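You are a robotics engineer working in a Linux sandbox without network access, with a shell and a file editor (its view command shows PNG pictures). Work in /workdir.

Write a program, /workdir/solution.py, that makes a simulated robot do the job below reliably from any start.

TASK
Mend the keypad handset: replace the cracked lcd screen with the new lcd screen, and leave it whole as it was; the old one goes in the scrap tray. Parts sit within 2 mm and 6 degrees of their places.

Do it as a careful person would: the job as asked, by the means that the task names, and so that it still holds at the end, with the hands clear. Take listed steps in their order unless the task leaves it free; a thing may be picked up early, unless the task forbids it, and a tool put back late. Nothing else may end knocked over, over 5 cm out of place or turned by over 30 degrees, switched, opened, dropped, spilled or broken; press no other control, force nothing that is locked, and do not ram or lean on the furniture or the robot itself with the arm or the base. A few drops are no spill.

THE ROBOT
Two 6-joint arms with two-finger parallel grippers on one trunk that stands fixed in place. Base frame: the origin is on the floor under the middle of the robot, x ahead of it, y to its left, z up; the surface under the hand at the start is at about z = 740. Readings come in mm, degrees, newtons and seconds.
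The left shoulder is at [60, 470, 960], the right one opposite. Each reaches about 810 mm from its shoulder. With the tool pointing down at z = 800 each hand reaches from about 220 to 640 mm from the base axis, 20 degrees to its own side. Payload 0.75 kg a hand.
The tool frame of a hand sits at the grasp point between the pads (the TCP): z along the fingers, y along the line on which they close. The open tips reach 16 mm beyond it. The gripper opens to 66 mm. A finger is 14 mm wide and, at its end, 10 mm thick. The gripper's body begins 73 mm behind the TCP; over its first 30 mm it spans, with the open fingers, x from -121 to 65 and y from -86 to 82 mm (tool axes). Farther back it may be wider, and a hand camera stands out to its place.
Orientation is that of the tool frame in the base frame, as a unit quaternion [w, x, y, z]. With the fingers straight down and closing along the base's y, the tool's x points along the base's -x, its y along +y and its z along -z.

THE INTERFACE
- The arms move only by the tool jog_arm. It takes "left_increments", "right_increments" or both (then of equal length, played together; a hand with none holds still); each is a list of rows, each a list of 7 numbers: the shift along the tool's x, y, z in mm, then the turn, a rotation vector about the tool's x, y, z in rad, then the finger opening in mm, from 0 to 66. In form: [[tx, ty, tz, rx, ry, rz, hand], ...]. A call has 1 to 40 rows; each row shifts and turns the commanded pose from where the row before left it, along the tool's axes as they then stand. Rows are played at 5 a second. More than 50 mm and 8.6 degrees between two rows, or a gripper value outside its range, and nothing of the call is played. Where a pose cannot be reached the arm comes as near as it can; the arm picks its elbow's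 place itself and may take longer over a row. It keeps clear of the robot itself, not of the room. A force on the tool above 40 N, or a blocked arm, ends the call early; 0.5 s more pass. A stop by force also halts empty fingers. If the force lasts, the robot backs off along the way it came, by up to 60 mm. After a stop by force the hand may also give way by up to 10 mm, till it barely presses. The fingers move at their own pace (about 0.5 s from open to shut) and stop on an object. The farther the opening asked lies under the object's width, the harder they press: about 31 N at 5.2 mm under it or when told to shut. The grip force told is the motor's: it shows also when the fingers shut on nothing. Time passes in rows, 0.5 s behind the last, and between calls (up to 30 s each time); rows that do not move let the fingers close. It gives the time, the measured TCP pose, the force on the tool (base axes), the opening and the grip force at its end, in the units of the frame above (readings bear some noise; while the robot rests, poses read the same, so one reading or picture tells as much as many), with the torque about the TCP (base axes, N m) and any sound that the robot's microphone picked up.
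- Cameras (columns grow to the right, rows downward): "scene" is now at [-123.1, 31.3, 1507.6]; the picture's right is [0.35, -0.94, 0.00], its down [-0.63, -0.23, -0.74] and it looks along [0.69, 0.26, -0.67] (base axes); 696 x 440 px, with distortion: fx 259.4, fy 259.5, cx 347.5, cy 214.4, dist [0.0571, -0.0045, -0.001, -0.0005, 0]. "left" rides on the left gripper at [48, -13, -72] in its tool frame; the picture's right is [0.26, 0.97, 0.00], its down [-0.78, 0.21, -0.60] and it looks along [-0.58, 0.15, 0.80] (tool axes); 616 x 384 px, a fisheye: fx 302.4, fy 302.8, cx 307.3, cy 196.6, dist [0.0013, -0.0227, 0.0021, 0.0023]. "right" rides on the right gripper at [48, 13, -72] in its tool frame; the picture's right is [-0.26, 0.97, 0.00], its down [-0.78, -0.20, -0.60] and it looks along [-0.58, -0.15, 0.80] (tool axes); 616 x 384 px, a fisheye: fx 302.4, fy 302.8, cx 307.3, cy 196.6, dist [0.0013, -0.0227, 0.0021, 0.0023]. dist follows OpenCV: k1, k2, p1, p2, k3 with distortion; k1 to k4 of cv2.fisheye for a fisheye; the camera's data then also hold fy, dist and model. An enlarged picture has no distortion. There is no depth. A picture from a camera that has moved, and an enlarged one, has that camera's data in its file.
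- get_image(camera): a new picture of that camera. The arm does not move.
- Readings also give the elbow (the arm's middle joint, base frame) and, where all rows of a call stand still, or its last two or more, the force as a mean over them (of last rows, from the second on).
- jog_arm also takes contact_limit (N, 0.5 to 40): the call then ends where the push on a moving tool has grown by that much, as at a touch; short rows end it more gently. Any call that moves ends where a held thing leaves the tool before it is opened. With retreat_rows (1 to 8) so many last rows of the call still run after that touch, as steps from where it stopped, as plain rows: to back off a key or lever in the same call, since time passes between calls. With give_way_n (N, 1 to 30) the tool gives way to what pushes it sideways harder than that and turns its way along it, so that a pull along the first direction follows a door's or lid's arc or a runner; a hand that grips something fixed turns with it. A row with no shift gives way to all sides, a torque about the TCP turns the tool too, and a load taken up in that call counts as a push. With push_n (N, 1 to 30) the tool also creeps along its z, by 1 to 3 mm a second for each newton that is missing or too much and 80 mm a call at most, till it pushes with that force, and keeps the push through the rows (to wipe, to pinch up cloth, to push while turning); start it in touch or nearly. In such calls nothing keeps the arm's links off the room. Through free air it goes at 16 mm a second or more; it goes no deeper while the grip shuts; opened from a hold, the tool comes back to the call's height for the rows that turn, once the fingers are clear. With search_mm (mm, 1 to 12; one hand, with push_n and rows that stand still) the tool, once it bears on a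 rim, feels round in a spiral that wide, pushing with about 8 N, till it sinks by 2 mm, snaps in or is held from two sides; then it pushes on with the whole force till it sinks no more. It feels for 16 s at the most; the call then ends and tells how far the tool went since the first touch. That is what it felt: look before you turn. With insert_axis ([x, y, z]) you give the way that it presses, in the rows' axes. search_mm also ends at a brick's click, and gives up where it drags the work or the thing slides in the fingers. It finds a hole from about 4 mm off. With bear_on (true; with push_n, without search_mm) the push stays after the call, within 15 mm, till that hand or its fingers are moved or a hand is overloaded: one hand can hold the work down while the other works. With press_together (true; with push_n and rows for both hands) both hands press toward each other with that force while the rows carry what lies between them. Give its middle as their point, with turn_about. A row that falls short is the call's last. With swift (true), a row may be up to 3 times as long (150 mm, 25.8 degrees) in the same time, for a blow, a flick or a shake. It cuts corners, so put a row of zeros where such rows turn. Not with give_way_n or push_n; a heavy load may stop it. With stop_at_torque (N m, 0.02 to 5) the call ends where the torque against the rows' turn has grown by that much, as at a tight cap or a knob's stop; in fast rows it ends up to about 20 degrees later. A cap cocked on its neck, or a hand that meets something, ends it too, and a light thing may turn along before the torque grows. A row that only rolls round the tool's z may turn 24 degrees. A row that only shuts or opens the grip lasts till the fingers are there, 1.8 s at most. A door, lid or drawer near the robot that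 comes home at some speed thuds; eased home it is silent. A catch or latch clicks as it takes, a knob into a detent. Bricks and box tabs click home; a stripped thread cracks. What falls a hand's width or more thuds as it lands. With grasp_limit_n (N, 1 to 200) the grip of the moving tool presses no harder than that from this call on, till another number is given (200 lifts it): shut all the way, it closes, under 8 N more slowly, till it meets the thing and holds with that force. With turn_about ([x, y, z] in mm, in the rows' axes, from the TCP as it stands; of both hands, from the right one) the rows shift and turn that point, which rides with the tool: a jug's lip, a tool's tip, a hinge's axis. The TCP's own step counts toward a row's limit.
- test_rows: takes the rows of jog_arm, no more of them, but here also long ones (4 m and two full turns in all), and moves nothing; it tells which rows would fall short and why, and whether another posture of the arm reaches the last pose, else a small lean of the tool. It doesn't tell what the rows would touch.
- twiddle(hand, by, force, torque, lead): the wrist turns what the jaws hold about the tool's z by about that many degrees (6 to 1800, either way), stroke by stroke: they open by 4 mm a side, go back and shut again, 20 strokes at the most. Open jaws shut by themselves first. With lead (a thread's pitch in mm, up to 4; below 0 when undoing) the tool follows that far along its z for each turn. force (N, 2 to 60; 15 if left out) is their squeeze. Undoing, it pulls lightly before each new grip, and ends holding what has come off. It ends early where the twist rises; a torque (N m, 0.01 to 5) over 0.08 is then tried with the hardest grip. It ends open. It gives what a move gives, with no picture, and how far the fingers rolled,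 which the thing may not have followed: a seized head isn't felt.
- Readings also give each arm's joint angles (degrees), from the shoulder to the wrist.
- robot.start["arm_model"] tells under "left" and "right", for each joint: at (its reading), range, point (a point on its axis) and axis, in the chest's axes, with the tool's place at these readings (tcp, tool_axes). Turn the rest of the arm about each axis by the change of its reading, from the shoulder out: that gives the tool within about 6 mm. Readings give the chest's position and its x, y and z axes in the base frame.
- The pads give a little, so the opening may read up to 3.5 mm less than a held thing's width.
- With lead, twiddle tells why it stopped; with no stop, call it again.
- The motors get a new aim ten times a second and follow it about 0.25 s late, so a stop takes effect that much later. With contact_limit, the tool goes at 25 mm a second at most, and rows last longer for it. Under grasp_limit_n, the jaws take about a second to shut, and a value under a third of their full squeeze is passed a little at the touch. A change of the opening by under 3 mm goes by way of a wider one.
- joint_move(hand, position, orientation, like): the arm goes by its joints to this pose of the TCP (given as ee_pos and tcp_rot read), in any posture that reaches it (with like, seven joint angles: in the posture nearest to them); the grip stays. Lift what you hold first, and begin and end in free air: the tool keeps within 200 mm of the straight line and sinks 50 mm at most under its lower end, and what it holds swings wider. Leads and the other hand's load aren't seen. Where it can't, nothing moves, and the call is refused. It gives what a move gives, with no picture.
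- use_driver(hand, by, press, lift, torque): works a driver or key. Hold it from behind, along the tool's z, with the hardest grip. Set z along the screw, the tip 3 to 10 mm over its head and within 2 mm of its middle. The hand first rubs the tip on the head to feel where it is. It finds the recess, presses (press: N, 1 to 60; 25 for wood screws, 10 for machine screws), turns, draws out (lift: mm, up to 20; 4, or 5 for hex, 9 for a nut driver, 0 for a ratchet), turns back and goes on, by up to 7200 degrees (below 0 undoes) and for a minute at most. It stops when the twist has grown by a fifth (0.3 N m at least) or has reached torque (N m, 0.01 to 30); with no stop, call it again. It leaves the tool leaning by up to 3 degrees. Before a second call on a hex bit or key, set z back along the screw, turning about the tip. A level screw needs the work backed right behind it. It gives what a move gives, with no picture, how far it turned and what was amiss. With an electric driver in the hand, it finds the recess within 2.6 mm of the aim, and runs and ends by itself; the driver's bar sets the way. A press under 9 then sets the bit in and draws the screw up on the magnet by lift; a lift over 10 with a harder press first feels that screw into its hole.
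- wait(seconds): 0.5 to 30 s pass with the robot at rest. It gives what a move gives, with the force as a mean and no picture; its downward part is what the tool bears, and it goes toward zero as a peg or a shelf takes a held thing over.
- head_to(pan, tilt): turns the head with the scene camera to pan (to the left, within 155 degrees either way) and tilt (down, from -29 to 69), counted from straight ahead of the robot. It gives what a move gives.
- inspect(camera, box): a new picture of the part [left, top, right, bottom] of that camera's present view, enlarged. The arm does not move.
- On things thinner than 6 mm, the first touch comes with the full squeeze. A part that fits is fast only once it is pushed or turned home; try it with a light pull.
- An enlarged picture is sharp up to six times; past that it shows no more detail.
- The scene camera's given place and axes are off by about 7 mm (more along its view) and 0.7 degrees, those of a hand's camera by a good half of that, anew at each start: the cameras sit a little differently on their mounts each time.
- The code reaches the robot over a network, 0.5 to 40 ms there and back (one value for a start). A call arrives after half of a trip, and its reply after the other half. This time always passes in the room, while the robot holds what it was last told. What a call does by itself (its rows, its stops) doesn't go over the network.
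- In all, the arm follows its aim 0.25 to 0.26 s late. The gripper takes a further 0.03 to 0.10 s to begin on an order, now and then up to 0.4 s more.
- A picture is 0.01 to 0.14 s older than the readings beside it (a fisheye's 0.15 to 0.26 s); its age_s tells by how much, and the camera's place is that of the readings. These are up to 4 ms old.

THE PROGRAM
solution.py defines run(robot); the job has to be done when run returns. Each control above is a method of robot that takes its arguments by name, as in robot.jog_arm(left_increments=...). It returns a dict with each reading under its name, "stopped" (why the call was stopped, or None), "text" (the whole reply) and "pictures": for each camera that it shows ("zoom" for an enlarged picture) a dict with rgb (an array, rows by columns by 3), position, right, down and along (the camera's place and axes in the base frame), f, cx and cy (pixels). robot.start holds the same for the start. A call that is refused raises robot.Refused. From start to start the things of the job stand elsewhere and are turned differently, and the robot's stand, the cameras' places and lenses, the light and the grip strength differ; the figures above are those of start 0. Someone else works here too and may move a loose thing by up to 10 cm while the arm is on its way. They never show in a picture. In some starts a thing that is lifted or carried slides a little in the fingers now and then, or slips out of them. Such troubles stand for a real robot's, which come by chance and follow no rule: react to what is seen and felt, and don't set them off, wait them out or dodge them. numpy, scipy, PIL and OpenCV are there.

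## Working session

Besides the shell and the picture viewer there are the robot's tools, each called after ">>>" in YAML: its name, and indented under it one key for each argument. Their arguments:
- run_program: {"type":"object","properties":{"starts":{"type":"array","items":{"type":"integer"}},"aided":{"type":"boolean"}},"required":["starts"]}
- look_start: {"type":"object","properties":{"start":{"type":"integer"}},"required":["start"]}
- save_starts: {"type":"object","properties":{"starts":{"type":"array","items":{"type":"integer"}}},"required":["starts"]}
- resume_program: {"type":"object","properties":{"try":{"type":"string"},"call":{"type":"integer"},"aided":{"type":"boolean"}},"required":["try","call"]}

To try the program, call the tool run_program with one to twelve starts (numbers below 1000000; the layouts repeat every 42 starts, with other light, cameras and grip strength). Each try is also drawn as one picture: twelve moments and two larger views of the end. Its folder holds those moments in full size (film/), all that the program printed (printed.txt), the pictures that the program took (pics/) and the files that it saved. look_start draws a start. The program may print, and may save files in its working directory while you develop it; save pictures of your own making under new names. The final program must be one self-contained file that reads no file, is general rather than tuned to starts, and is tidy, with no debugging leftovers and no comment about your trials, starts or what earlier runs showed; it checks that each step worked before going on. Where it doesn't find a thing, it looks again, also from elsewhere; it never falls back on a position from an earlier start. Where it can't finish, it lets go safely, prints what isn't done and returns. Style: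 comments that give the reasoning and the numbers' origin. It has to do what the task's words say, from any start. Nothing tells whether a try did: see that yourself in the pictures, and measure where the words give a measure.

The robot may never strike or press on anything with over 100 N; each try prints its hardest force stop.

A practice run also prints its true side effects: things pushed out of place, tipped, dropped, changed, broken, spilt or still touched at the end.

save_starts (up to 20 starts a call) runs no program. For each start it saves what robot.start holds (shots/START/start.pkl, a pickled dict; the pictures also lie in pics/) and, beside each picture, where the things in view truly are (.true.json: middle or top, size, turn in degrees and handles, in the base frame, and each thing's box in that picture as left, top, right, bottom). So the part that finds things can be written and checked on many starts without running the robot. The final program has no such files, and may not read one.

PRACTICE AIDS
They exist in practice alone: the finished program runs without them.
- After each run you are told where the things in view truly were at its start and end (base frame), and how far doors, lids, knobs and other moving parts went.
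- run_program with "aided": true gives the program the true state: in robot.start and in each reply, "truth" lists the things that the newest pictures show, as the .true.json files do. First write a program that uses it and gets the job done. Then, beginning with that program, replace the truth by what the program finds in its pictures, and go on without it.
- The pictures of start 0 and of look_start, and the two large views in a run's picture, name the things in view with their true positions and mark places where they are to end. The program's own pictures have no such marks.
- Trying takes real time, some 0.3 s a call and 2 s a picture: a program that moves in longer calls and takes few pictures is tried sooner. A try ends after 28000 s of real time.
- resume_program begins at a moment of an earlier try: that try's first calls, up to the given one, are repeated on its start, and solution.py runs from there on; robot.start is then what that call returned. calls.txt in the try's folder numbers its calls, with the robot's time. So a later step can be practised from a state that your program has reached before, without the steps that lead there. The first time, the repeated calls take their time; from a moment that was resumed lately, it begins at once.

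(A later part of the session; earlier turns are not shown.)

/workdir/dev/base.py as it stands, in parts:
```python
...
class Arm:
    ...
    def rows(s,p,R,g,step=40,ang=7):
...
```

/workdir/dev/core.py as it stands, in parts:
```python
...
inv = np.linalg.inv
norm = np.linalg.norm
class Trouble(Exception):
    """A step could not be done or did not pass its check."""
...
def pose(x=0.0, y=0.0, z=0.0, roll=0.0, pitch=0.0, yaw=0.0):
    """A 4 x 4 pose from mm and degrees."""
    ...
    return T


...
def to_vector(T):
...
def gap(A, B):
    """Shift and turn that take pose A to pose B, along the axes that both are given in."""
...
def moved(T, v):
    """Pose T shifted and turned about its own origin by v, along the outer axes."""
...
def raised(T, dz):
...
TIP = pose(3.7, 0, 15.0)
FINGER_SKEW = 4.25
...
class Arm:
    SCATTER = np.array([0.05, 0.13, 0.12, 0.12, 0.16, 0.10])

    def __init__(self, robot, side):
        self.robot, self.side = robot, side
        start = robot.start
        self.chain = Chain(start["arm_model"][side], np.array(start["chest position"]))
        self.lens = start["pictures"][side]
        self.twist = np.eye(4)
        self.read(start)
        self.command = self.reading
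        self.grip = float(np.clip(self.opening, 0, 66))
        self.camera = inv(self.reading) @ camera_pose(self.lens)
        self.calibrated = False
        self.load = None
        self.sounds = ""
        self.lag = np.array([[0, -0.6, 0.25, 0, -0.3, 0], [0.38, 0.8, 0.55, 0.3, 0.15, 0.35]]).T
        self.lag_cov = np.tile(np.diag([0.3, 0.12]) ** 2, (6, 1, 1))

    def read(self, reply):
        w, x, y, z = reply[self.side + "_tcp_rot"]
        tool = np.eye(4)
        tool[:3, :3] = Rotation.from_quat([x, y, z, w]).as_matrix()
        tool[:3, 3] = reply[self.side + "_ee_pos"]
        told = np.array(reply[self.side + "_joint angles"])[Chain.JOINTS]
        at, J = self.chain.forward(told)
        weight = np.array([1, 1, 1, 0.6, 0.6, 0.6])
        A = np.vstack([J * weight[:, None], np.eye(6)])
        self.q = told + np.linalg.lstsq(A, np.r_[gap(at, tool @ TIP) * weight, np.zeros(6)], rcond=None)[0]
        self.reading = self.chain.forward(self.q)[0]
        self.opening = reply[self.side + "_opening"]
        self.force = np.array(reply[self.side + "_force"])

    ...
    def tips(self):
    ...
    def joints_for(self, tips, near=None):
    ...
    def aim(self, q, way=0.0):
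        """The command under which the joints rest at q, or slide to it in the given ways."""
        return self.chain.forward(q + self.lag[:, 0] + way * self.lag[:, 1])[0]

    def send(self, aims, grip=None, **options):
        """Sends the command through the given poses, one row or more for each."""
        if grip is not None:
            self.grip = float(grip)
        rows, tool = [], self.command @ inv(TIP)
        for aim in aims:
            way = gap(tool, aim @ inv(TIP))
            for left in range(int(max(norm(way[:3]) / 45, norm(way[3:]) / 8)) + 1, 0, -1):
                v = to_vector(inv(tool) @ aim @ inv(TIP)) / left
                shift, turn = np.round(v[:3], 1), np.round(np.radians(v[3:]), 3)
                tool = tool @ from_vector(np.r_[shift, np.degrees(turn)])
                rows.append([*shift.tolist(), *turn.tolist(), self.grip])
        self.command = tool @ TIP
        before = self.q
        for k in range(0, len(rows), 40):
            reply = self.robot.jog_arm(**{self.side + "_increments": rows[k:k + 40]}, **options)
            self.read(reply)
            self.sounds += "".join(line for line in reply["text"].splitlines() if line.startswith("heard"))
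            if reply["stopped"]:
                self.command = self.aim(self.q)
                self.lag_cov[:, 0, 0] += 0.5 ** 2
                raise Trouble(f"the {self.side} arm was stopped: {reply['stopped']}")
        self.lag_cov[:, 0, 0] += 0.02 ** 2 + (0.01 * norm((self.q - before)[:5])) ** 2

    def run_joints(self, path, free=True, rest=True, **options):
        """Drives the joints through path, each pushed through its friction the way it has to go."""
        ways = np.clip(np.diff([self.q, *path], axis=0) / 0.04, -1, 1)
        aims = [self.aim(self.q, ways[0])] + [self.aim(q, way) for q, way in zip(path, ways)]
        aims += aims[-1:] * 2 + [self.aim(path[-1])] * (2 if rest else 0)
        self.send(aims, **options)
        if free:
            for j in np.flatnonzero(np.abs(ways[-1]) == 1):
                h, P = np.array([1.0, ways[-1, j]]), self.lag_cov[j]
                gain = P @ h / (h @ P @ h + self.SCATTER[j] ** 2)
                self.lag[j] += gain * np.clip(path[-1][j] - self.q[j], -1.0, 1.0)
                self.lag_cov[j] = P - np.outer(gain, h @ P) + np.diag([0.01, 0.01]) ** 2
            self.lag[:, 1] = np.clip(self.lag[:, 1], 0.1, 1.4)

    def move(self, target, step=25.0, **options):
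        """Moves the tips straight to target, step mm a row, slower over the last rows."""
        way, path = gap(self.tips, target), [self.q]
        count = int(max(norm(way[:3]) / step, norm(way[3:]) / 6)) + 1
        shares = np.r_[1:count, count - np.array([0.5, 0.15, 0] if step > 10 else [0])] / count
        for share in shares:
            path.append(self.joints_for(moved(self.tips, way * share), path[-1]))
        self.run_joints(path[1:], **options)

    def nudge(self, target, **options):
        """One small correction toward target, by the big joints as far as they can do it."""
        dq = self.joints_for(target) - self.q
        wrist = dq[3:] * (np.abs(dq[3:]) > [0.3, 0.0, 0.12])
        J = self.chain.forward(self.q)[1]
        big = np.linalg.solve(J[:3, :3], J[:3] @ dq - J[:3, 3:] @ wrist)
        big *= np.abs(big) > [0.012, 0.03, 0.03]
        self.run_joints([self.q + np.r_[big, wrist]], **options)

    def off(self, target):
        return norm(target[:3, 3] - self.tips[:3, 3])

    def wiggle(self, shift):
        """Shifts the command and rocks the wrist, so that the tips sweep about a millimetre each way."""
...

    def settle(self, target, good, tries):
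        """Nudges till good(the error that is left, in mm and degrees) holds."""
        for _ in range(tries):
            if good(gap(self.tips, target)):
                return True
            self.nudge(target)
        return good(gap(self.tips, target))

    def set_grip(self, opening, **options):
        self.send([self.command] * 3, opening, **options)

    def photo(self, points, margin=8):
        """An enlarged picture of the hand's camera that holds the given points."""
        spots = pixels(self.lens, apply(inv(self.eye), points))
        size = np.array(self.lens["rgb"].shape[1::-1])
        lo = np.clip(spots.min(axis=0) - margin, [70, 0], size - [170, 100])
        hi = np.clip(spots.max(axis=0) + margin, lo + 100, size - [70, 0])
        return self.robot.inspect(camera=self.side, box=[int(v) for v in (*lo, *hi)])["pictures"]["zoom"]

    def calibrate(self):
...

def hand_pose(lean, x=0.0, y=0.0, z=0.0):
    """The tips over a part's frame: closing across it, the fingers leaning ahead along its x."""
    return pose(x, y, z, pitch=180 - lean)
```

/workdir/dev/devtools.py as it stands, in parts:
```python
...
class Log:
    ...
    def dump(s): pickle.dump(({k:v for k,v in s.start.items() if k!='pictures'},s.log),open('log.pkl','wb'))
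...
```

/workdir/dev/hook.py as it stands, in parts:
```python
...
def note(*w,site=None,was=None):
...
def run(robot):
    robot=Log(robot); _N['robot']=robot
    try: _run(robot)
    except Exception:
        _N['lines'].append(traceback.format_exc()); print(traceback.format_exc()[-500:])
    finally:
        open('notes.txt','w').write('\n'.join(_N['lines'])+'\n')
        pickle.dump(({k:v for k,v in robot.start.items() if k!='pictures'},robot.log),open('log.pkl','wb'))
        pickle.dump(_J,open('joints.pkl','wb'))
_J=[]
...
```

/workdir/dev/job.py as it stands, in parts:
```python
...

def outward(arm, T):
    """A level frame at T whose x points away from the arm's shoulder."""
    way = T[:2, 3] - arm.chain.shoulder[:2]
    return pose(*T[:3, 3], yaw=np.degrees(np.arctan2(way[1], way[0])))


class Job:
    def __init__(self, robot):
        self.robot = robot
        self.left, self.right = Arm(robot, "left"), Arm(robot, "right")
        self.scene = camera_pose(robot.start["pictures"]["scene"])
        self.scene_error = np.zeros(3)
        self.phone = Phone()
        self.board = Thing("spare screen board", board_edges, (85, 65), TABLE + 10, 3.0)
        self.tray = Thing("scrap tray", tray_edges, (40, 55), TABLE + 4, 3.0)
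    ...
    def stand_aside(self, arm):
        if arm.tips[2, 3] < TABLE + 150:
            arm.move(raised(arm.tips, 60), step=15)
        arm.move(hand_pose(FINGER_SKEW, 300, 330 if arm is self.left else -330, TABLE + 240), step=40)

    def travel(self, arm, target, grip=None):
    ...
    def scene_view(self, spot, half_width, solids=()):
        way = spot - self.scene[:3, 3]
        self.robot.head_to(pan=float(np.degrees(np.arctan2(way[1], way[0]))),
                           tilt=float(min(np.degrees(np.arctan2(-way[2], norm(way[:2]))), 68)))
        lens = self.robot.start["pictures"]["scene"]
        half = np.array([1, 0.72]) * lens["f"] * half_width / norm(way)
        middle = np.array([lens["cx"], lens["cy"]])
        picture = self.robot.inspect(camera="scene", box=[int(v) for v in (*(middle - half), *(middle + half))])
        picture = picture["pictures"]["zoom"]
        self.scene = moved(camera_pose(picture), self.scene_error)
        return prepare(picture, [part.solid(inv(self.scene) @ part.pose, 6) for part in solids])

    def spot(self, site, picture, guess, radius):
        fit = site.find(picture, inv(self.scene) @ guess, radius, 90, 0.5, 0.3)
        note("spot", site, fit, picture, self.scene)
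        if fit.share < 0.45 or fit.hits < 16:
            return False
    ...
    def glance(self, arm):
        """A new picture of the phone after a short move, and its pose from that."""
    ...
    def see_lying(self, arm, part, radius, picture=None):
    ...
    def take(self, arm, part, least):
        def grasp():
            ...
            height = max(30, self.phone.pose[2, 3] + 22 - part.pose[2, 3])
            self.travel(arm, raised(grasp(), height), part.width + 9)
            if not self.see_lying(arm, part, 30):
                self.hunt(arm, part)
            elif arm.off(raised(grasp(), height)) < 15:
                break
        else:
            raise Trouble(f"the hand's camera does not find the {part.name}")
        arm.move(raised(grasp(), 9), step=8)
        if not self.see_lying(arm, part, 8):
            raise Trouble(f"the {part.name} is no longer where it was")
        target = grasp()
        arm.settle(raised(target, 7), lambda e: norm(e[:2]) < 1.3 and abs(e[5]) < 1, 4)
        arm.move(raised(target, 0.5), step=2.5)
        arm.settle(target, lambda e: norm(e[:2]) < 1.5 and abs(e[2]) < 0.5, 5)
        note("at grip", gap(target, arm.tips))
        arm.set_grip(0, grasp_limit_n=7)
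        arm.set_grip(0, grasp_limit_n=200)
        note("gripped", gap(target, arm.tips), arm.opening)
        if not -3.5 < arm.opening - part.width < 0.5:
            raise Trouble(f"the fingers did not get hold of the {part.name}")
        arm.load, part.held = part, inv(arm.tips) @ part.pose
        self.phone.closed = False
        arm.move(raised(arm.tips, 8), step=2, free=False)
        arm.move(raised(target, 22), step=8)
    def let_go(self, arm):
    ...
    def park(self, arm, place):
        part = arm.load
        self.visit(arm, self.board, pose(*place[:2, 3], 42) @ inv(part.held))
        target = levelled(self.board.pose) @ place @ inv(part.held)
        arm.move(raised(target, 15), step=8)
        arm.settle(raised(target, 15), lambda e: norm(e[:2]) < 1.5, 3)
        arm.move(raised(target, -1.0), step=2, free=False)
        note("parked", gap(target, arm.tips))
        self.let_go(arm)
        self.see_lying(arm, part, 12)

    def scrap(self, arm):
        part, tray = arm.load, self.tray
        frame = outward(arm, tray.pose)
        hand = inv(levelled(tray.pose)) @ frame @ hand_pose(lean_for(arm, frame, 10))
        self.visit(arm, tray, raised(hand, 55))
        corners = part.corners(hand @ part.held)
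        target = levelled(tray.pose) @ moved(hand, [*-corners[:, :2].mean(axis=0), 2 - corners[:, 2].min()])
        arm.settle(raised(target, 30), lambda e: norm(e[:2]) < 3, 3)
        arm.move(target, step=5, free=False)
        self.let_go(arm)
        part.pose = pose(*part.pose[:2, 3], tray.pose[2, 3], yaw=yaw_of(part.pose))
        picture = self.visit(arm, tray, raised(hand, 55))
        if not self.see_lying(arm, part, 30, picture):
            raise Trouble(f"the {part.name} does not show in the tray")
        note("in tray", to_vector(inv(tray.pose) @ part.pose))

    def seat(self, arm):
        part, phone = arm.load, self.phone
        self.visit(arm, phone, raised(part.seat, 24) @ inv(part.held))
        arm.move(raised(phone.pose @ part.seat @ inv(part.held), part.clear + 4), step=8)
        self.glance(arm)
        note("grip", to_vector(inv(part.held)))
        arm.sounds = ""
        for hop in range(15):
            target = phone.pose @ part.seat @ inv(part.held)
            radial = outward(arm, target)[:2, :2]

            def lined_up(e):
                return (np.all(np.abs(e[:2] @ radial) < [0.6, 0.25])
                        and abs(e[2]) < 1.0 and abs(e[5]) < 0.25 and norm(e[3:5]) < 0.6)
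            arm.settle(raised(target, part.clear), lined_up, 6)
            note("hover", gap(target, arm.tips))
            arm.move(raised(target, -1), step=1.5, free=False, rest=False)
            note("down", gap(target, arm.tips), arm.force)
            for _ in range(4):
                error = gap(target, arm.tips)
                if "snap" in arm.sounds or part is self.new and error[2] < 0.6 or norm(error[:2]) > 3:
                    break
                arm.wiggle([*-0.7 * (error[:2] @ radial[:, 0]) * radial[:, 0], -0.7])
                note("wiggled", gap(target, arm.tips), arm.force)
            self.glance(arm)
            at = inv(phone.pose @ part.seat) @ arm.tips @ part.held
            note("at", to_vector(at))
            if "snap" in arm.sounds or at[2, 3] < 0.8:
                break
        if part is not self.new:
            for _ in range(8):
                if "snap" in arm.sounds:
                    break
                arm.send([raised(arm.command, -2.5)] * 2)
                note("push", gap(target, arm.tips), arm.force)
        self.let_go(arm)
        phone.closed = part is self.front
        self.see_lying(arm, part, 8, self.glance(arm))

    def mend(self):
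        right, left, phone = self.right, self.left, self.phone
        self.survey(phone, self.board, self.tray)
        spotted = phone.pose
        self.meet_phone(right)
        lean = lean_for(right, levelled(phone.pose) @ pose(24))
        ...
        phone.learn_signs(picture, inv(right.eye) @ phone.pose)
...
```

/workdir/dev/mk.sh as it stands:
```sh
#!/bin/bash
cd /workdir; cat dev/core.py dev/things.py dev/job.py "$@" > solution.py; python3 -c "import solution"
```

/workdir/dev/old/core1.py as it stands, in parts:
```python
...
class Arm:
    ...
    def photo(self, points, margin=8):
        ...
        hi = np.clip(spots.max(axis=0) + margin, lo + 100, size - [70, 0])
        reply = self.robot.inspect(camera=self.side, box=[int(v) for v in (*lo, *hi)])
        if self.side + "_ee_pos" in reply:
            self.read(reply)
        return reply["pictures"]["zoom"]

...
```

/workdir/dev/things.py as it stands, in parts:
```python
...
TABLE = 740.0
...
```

>>> run_program:
  starts: [2]
  aided: true

```text
start 2: the program ran to its end; ended at 345 s after 148 calls; force stops 0; side effects: none; picture: runs/017_start2/film.png
truly, at the start (base frame, mm): new lcd screen middle [298.0, -186.0, 755.0], turned -107.0 degrees; keypad phone middle [365.0, -50.0, 767.0], turned -90.0 degrees; keypad middle [337.0, -50.0, 774.0], turned -90.0 degrees; screen bezel middle [389.0, -50.0, 773.0], turned -90.0 degrees; phone front middle [365.0, -50.0, 772.0], turned -90.0 degrees; cracked lcd screen middle [389.0, -50.0, 772.0], turned -90.0 degrees; scrap top [403.0, 137.0, 744.0], turned -127.0 degrees; spare screen board middle [332.0, -225.0, 750.0], turned -107.0 degrees; scrap tray middle [403.0, 137.0, 751.0], turned -127.0 degrees; phone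 holder middle [365.0, -50.0, 753.0], turned -90.0 degrees; keypad phone leaflet middle [700.0, -173.0, 873.0], turned -73.0 degrees; pressure plate middle [465.0, -533.0, 757.0], turned -90.0 degrees; replacement screen middle [305.0, -533.0, 754.0], turned -90.0 degrees; phone board middle [385.0, -625.0, 746.0], turned -90.0 degrees; foam pad middle [465.0, -625.0, 755.0], turned -90.0 degrees; purple phone middle [305.0, -625.0, 757.0], turned -90.0 degrees
truly, at the end (base frame, mm): new lcd screen middle [298.0, -186.0, 755.0], turned -107.0 degrees; keypad phone middle [365.0, -50.0, 767.0], turned -90.0 degrees; keypad middle [337.0, -50.0, 774.0], turned -90.0 degrees; screen bezel middle [389.0, -50.0, 773.0], turned -90.0 degrees; phone front middle [365.0, -50.0, 772.0], turned -90.0 degrees; cracked lcd screen middle [389.0, -50.0, 772.0], turned -90.0 degrees; scrap top [403.0, 137.0, 744.0], turned -127.0 degrees; phone holder middle [365.0, -50.0, 753.0], turned -90.0 degrees; spare screen board middle [332.0, -225.0, 750.0], turned -107.0 degrees; scrap tray middle [403.0, 137.0, 751.0], turned -127.0 degrees; keypad phone leaflet middle [700.0, -173.0, 873.0], turned -73.0 degrees
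elbow 50
plain mean [2.81 0.04 6.32 -0.03 -0.89 -0.04] sd [0.54 0.15 1.04 0.01 0.10 0.01]
p-3 n2 mean [-0.31 -2.85 5.98 0.11 -0.46 -0.26] sd [0.24 0.36 0.27 0.20 0.11 0.09]
p+3 n2 mean [-0.51 -2.83 -6.46 0.15 0.60 -0.21] sd [0.17 0.55 0.28 0.12 0.15 0.09]
p-2 n1 mean [-0.35 -2.60 6.05 0.05 -0.49 -0.16] sd [0.31 0.37 0.36 0.13 0.11 0.07]
p-3 n5 mean [-0.13 -3.15 6.04 -0.13 -0.71 -0.07] sd [0.26 0.40 0.28 0.09 0.15 0.16]
p-5 n3 mean [-0.19 -2.99 6.05 -0.23 -0.82 -0.02] sd [0.28 0.36 0.43 0.14 0.16 0.16]
elbow 74
plain mean [4.67 -1.24 9.06 0.10 -1.35 -0.07] sd [0.24 0.19 0.29 0.01 0.05 0.02]
p-3 n2 mean [0.14 -3.25 5.02 0.09 -0.72 -0.18] sd [0.29 0.21 0.38 0.11 0.07 0.10]
p+3 n2 mean [0.85 -3.23 -4.96 -0.09 0.29 -0.11] sd [0.29 0.37 0.31 0.12 0.10 0.09]
p-2 n1 mean [0.32 -3.20 5.26 -0.13 -0.56 -0.24] sd [0.33 0.46 0.35 0.14 0.09 0.15]
p-3 n5 mean [0.08 -3.65 4.99 -0.00 -0.46 -0.09] sd [0.30 0.39 0.31 0.12 0.10 0.15]
p-5 n3 mean [0.07 -3.19 4.90 -0.02 -0.51 -0.11] sd [0.21 0.43 0.27 0.11 0.15 0.11]
```

```bash
cd /workdir; cp dev/core.py dev/old/core_b.py; cp dev/job.py dev/old/job_b.py; python3 - <<'E'
s=open('dev/core.py').read()
s=s.replace('''    SCATTER = np.array([0.05, 0.13, 0.12, 0.12, 0.16, 0.10])
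''','''    FRICTION = np.array([0.33, 0.75, 0.45, 0.25, 0.2, 0.3])
''')
a=s.index("        self.lag = np.array"); b=s.index("    def read(")
s=s[:a]+'''        self.sag = np.array([0, -1.0, -0.6, -0.2, 0, 0])
        self.landings = 0

'''+s[b:]
s=s.replace("q + self.lag[:, 0] + way * self.lag[:, 1]","q + self.sag + way * self.FRICTION")
a=s.index("        before = self.q\n"); b=s.index("    def off(")
s=s[:a]+'''        for k in range(0, len(rows), 40):
            reply = self.robot.jog_arm(**{self.side + "_increments": rows[k:k + 40]}, **options)
            self.read(reply)
            self.sounds += str(reply.get("heard", ""))
            if reply["stopped"]:
                self.command = self.reading
                raise Trouble(f"the {self.side} arm was stopped: {reply['stopped']}")

    def run_joints(self, poses, gain, rest, **options):
        """Drives the tips through the poses, each joint pushed through its friction the way it has to go."""
        path, way, aims = [self.q], np.zeros(6), []
        for T in poses:
            path.append(self.joints_for(T, path[-1]))
            way = np.clip(way + (path[-1] - path[-2]) / 0.1, -1, 1)
            aims += [self.aim(q, way) for q in path[-1 if aims else 0:]]
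        self.send(aims + aims[-1:] + [self.aim(path[-1])] * (2 * rest), **options)
        self.sag += gain * np.abs(way) * np.clip(path[-1] - self.q, -1.0, 1.0)

    def move(self, target, step=25.0, free=True, rest=True, **options):
        """Moves the tips straight to target, step mm a row, slower over the last rows."""
        way = gap(self.tips, target)
        count = int(max(norm(way[:3]) / step, norm(way[3:]) / 6)) + 1
        shares = np.r_[1:count, count - np.array([0.5, 0.15, 0, 0] if step > 10 else [0, 0])] / count
        self.run_joints([moved(self.tips, way * share) for share in shares], 0.7 * free, rest, **options)
        self.landings = 0

    def land(self, target, free=True):
        """Comes down on target, always in the same way."""
        radial = outward(self, target)[:3, 0]
        pitch = np.r_[0, 0, 5, 3 * np.cross(radial, [0, 0, 1])]
        roll = np.r_[0, 0, 0, 1.5 * radial + [0, 0, 1.0]]
        lift = max(target[2, 3] + 5 - self.tips[2, 3], 0)
        poses = [raised(self.tips, lift)] + [moved(target, a * pitch + b * roll) for a, b in
                                             [(1.3, 1), (1.3, 1), (1.2, 0.4), (1, 0), (0.5, 0), (0, 0)]]
        self.landings += free
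        self.run_joints(poses, free * max(1 / max(self.landings, 1), 0.3), False)
        return gap(target, self.tips)

    def place(self, q):
        """Goes by the joints, which also tells exactly what pose is commanded."""
        aim = self.aim(q)
        tool = aim @ inv(TIP)
        x, y, z, w = Rotation.from_matrix(tool[:3, :3]).as_quat().tolist()
        self.read(self.robot.joint_move(hand=self.side, position=tool[:3, 3].tolist(), orientation=[w, x, y, z],
                                        like=np.insert(q, 2, 0).tolist()))
        self.command = aim

'''+s[b:]
a=s.index("    def settle("); b=s.index("    def photo(")
s=s[:a]+'''    def set_grip(self, opening, **options):
        self.send([self.aim(self.q)] * 3, opening, **options)

'''+s[b:]
s=s.replace('''        return self.robot.inspect(camera=self.side, box=[int(v) for v in (*lo, *hi)])["pictures"]["zoom"]
''','''        reply = self.robot.inspect(camera=self.side, box=[int(v) for v in (*lo, *hi)])
        self.read(reply)
        return reply["pictures"]["zoom"]
''')
s=s.replace('''def hand_pose(''','''def outward(arm, T):
    """A level frame at T whose x points away from the arm's shoulder."""
    way = T[:2, 3] - arm.chain.shoulder[:2]
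    return pose(*T[:3, 3], yaw=np.degrees(np.arctan2(way[1], way[0])))


def hand_pose(''')
open('dev/core.py','w').write(s)

s=open('dev/job.py').read()
a=s.index("def outward"); b=s.index("class Job")
s=s[:a]+s[b:]
s=s.replace("< 590:","< min(550 + 1.4 * lean, 590):")
s=s.replace('''        arm.move(hand_pose(FINGER_SKEW, 300, 330 if arm is self.left else -330, TABLE + 240), step=40)
''','''        aside = hand_pose(FINGER_SKEW, 300, 330 if arm is self.left else -330, TABLE + 240)
        arm.move(aside, step=40, free=False)
        try:
            arm.place(arm.joints_for(aside))
        except self.robot.Refused as e:
            note("refused", e)
''')
a=s.index("        arm.move(raised(grasp(), 9), step=8)"); b=s.index('        arm.set_grip(0, grasp_limit_n=7)')
s=s[:a]+'''        arm.move(raised(grasp(), 14), step=8, rest=False)
        arm.land(raised(grasp(), 8))
        if not self.see_lying(arm, part, 8):
            raise Trouble(f"the {part.name} is no longer where it was")
        target = grasp()
        for _ in range(4):
            error = arm.land(raised(target, 7))
            note("over", error)
            if norm(error[:3]) < 1.5:
                break
        for _ in range(5):
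            error = arm.land(target)
            note("at grip", error)
            if norm(error[:2]) < 1.3 and abs(error[2]) < 0.6:
                break
'''+s[b:]
s=s.replace('''        arm.move(raised(target, 15), step=8)
        arm.settle(raised(target, 15), lambda e: norm(e[:2]) < 1.5, 3)
        arm.move(raised(target, -1.0), step=2, free=False)
''','''        arm.move(raised(target, 20), step=8, rest=False)
        for _ in range(3):
            if norm(arm.land(raised(target, 14))[:3]) < 1.5:
                break
        arm.move(raised(target, 3), step=3, free=False, rest=False)
        arm.land(raised(target, -0.5), free=False)
''')
s=s.replace("        arm.settle(raised(target, 30), lambda e: norm(e[:2]) < 3, 3)\n","        arm.move(raised(target, 30), step=8, rest=False)\n")
a=s.index("        arm.move(raised(phone.pose @ part.seat @ inv(part.held), part.clear + 4)"); b=s.index("    def mend")
s=s[:a]+'''        target = phone.pose @ part.seat @ inv(part.held)
        arm.move(raised(target, part.clear + 9), step=8, rest=False)
        arm.land(raised(target, part.clear + 3))
        arm.sounds = ""
        for hop in range(15):
            for _ in range(3):
                error = arm.land(raised(target, part.clear))
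                note("hover", error)
                if norm(error[:3]) < 1.0:
                    break
            self.glance(arm)
            target = phone.pose @ part.seat @ inv(part.held)
            radial = outward(arm, target)[:2, :2]
            note("down", arm.land(target, free=False), arm.force)
            for _ in range(2):
                error = gap(target, arm.tips)
                if "snap" in arm.sounds or part is self.new and error[2] < 0.6 or norm(error[:2]) > 2:
                    break
                arm.wiggle([*-0.7 * (error[:2] @ radial[:, 0]) * radial[:, 0], -0.7])
                note("wiggled", gap(target, arm.tips), arm.force)
            self.glance(arm)
            at = inv(phone.pose @ part.seat) @ arm.tips @ part.held
            note("at", to_vector(at))
            if "snap" in arm.sounds or at[2, 3] < 0.8:
                break
        if part is not self.new:
            for _ in range(4):
                arm.send([raised(arm.command, -2.5)] * 2)
                note("push", gap(target, arm.tips), arm.force)
        self.let_go(arm)
        phone.closed = part is self.front
        self.see_lying(arm, part, 8, self.glance(arm))

'''+s[b:]
s=s.replace("    def mend(self):","    def begin(self):").replace('''self.scene_error)
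        self.take(right, self.front, lean)''','''self.scene_error)
        return lean

    def mend(self):
        right, left, phone = self.right, self.left, self.phone
        lean = self.begin()
        self.take(right, self.front, lean)''').replace("        right, left, phone = self.right, self.left, self.phone\n        self.survey","        right, phone = self.right, self.phone\n        self.survey")
open('dev/job.py','w').write(s)
s=open('dev/hook.py').read()
s=s[:s.index("        pickle.dump(_J")]
s=s.replace("print(traceback.format_exc()[-500:])","print(traceback.format_exc()[-150:])")
open('dev/hook.py','w').write(s)
E
cat > dev/x1.py <<'E'

def _mend(self):
    lean=self.begin(); r=self.right
    for k in range(6):
        note('=====',k)
        self.take(r,self.front,lean); self.seat(r)
Job.mend=_mend
E
dev/mk.sh dev/hook.py dev/x1.py
```

```text
(no output)
```

>>> run_program:
  starts: [0]
  aided: true

```text
start 0: the program ran to its end; ended at 13 s after 8 calls; force stops 0; side effects: none; picture: runs/018_start0/film.png
truly, at the start (base frame, mm): new lcd screen middle [358.0, -122.0, 755.0], turned -104.0 degrees; keypad middle [387.0, 0.0, 774.0], turned -90.0 degrees; phone front middle [415.0, 0.0, 772.0], turned -90.0 degrees; cracked lcd screen middle [439.0, 0.0, 772.0], turned -90.0 degrees; scrap top [416.0, 205.0, 744.0], turned -59.0 degrees; spare screen board middle [394.0, -160.0, 750.0], turned -104.0 degrees; scrap tray middle [416.0, 205.0, 751.0], turned -59.0 degrees; phone holder middle [415.0, 0.0, 753.0], turned -90.0 degrees; keypad phone leaflet middle [668.0, 77.0, 873.0], turned -74.0 degrees; replacement screen middle [355.0, -483.0, 754.0], turned -90.0 degrees
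truly, at the end (base frame, mm): new lcd screen middle [358.0, -122.0, 755.0], turned -104.0 degrees; keypad phone middle [415.0, 0.0, 767.0], turned -90.0 degrees; keypad middle [387.0, 0.0, 774.0], turned -90.0 degrees; screen bezel middle [439.0, 0.0, 773.0], turned -90.0 degrees; phone front middle [415.0, 0.0, 772.0], turned -90.0 degrees; cracked lcd screen middle [439.0, 0.0, 772.0], turned -90.0 degrees; scrap top [416.0, 205.0, 744.0], turned -59.0 degrees; replacement screen middle [355.0, -483.0, 754.0], turned -90.0 degrees; scrap tray middle [416.0, 205.0, 751.0], turned -59.0 degrees; spare screen board middle [394.0, -160.0, 750.0], turned -104.0 degrees; purple phone middle [355.0, -575.0, 757.0], turned -90.0 degrees; pressure plate middle [515.0, -483.0, 757.0], turned -90.0 degrees; phone board middle [435.0, -575.0, 746.0], turned -90.0 degrees; folded blue t-shirt middle [455.0, 596.0, 769.0], turned -89.0 degrees; folded blue t-shirt middle [461.0, 588.0, 749.0], turned -91.0 degrees; foam pad middle [515.0, -575.0, 755.0], turned -90.0 degrees
lution.py", line 374, in read
    w, x, y, z = reply[self.side + "_tcp_rot"]
                 ~~~~~^^^^^^^^^^^^^^^^^^^^^^^^
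KeyError: 'right_tcp_rot'
```

```bash
cd /workdir; cat > dev/n.sh <<'E'
#!/bin/bash
# n.sh run [pattern to drop]
cat /workdir/runs/$1*/notes.txt | grep -E "^[0-9]|Error|Trouble:" | grep -Ev "${2:-glance|held|visit|spot}" | cut -c1-120 | sed 's/  */ /g; s/0\.\([0-9]\)/.\1/g'
E
sed -i 's#s/0\\.\\(\[0-9\]\\)/.\\1/g#s/\\([[ -]\\)0\\./\\1./g#' dev/n.sh; chmod +x dev/n.sh; dev/n.sh 018
```

```text
KeyError: 'right_tcp_rot'
```

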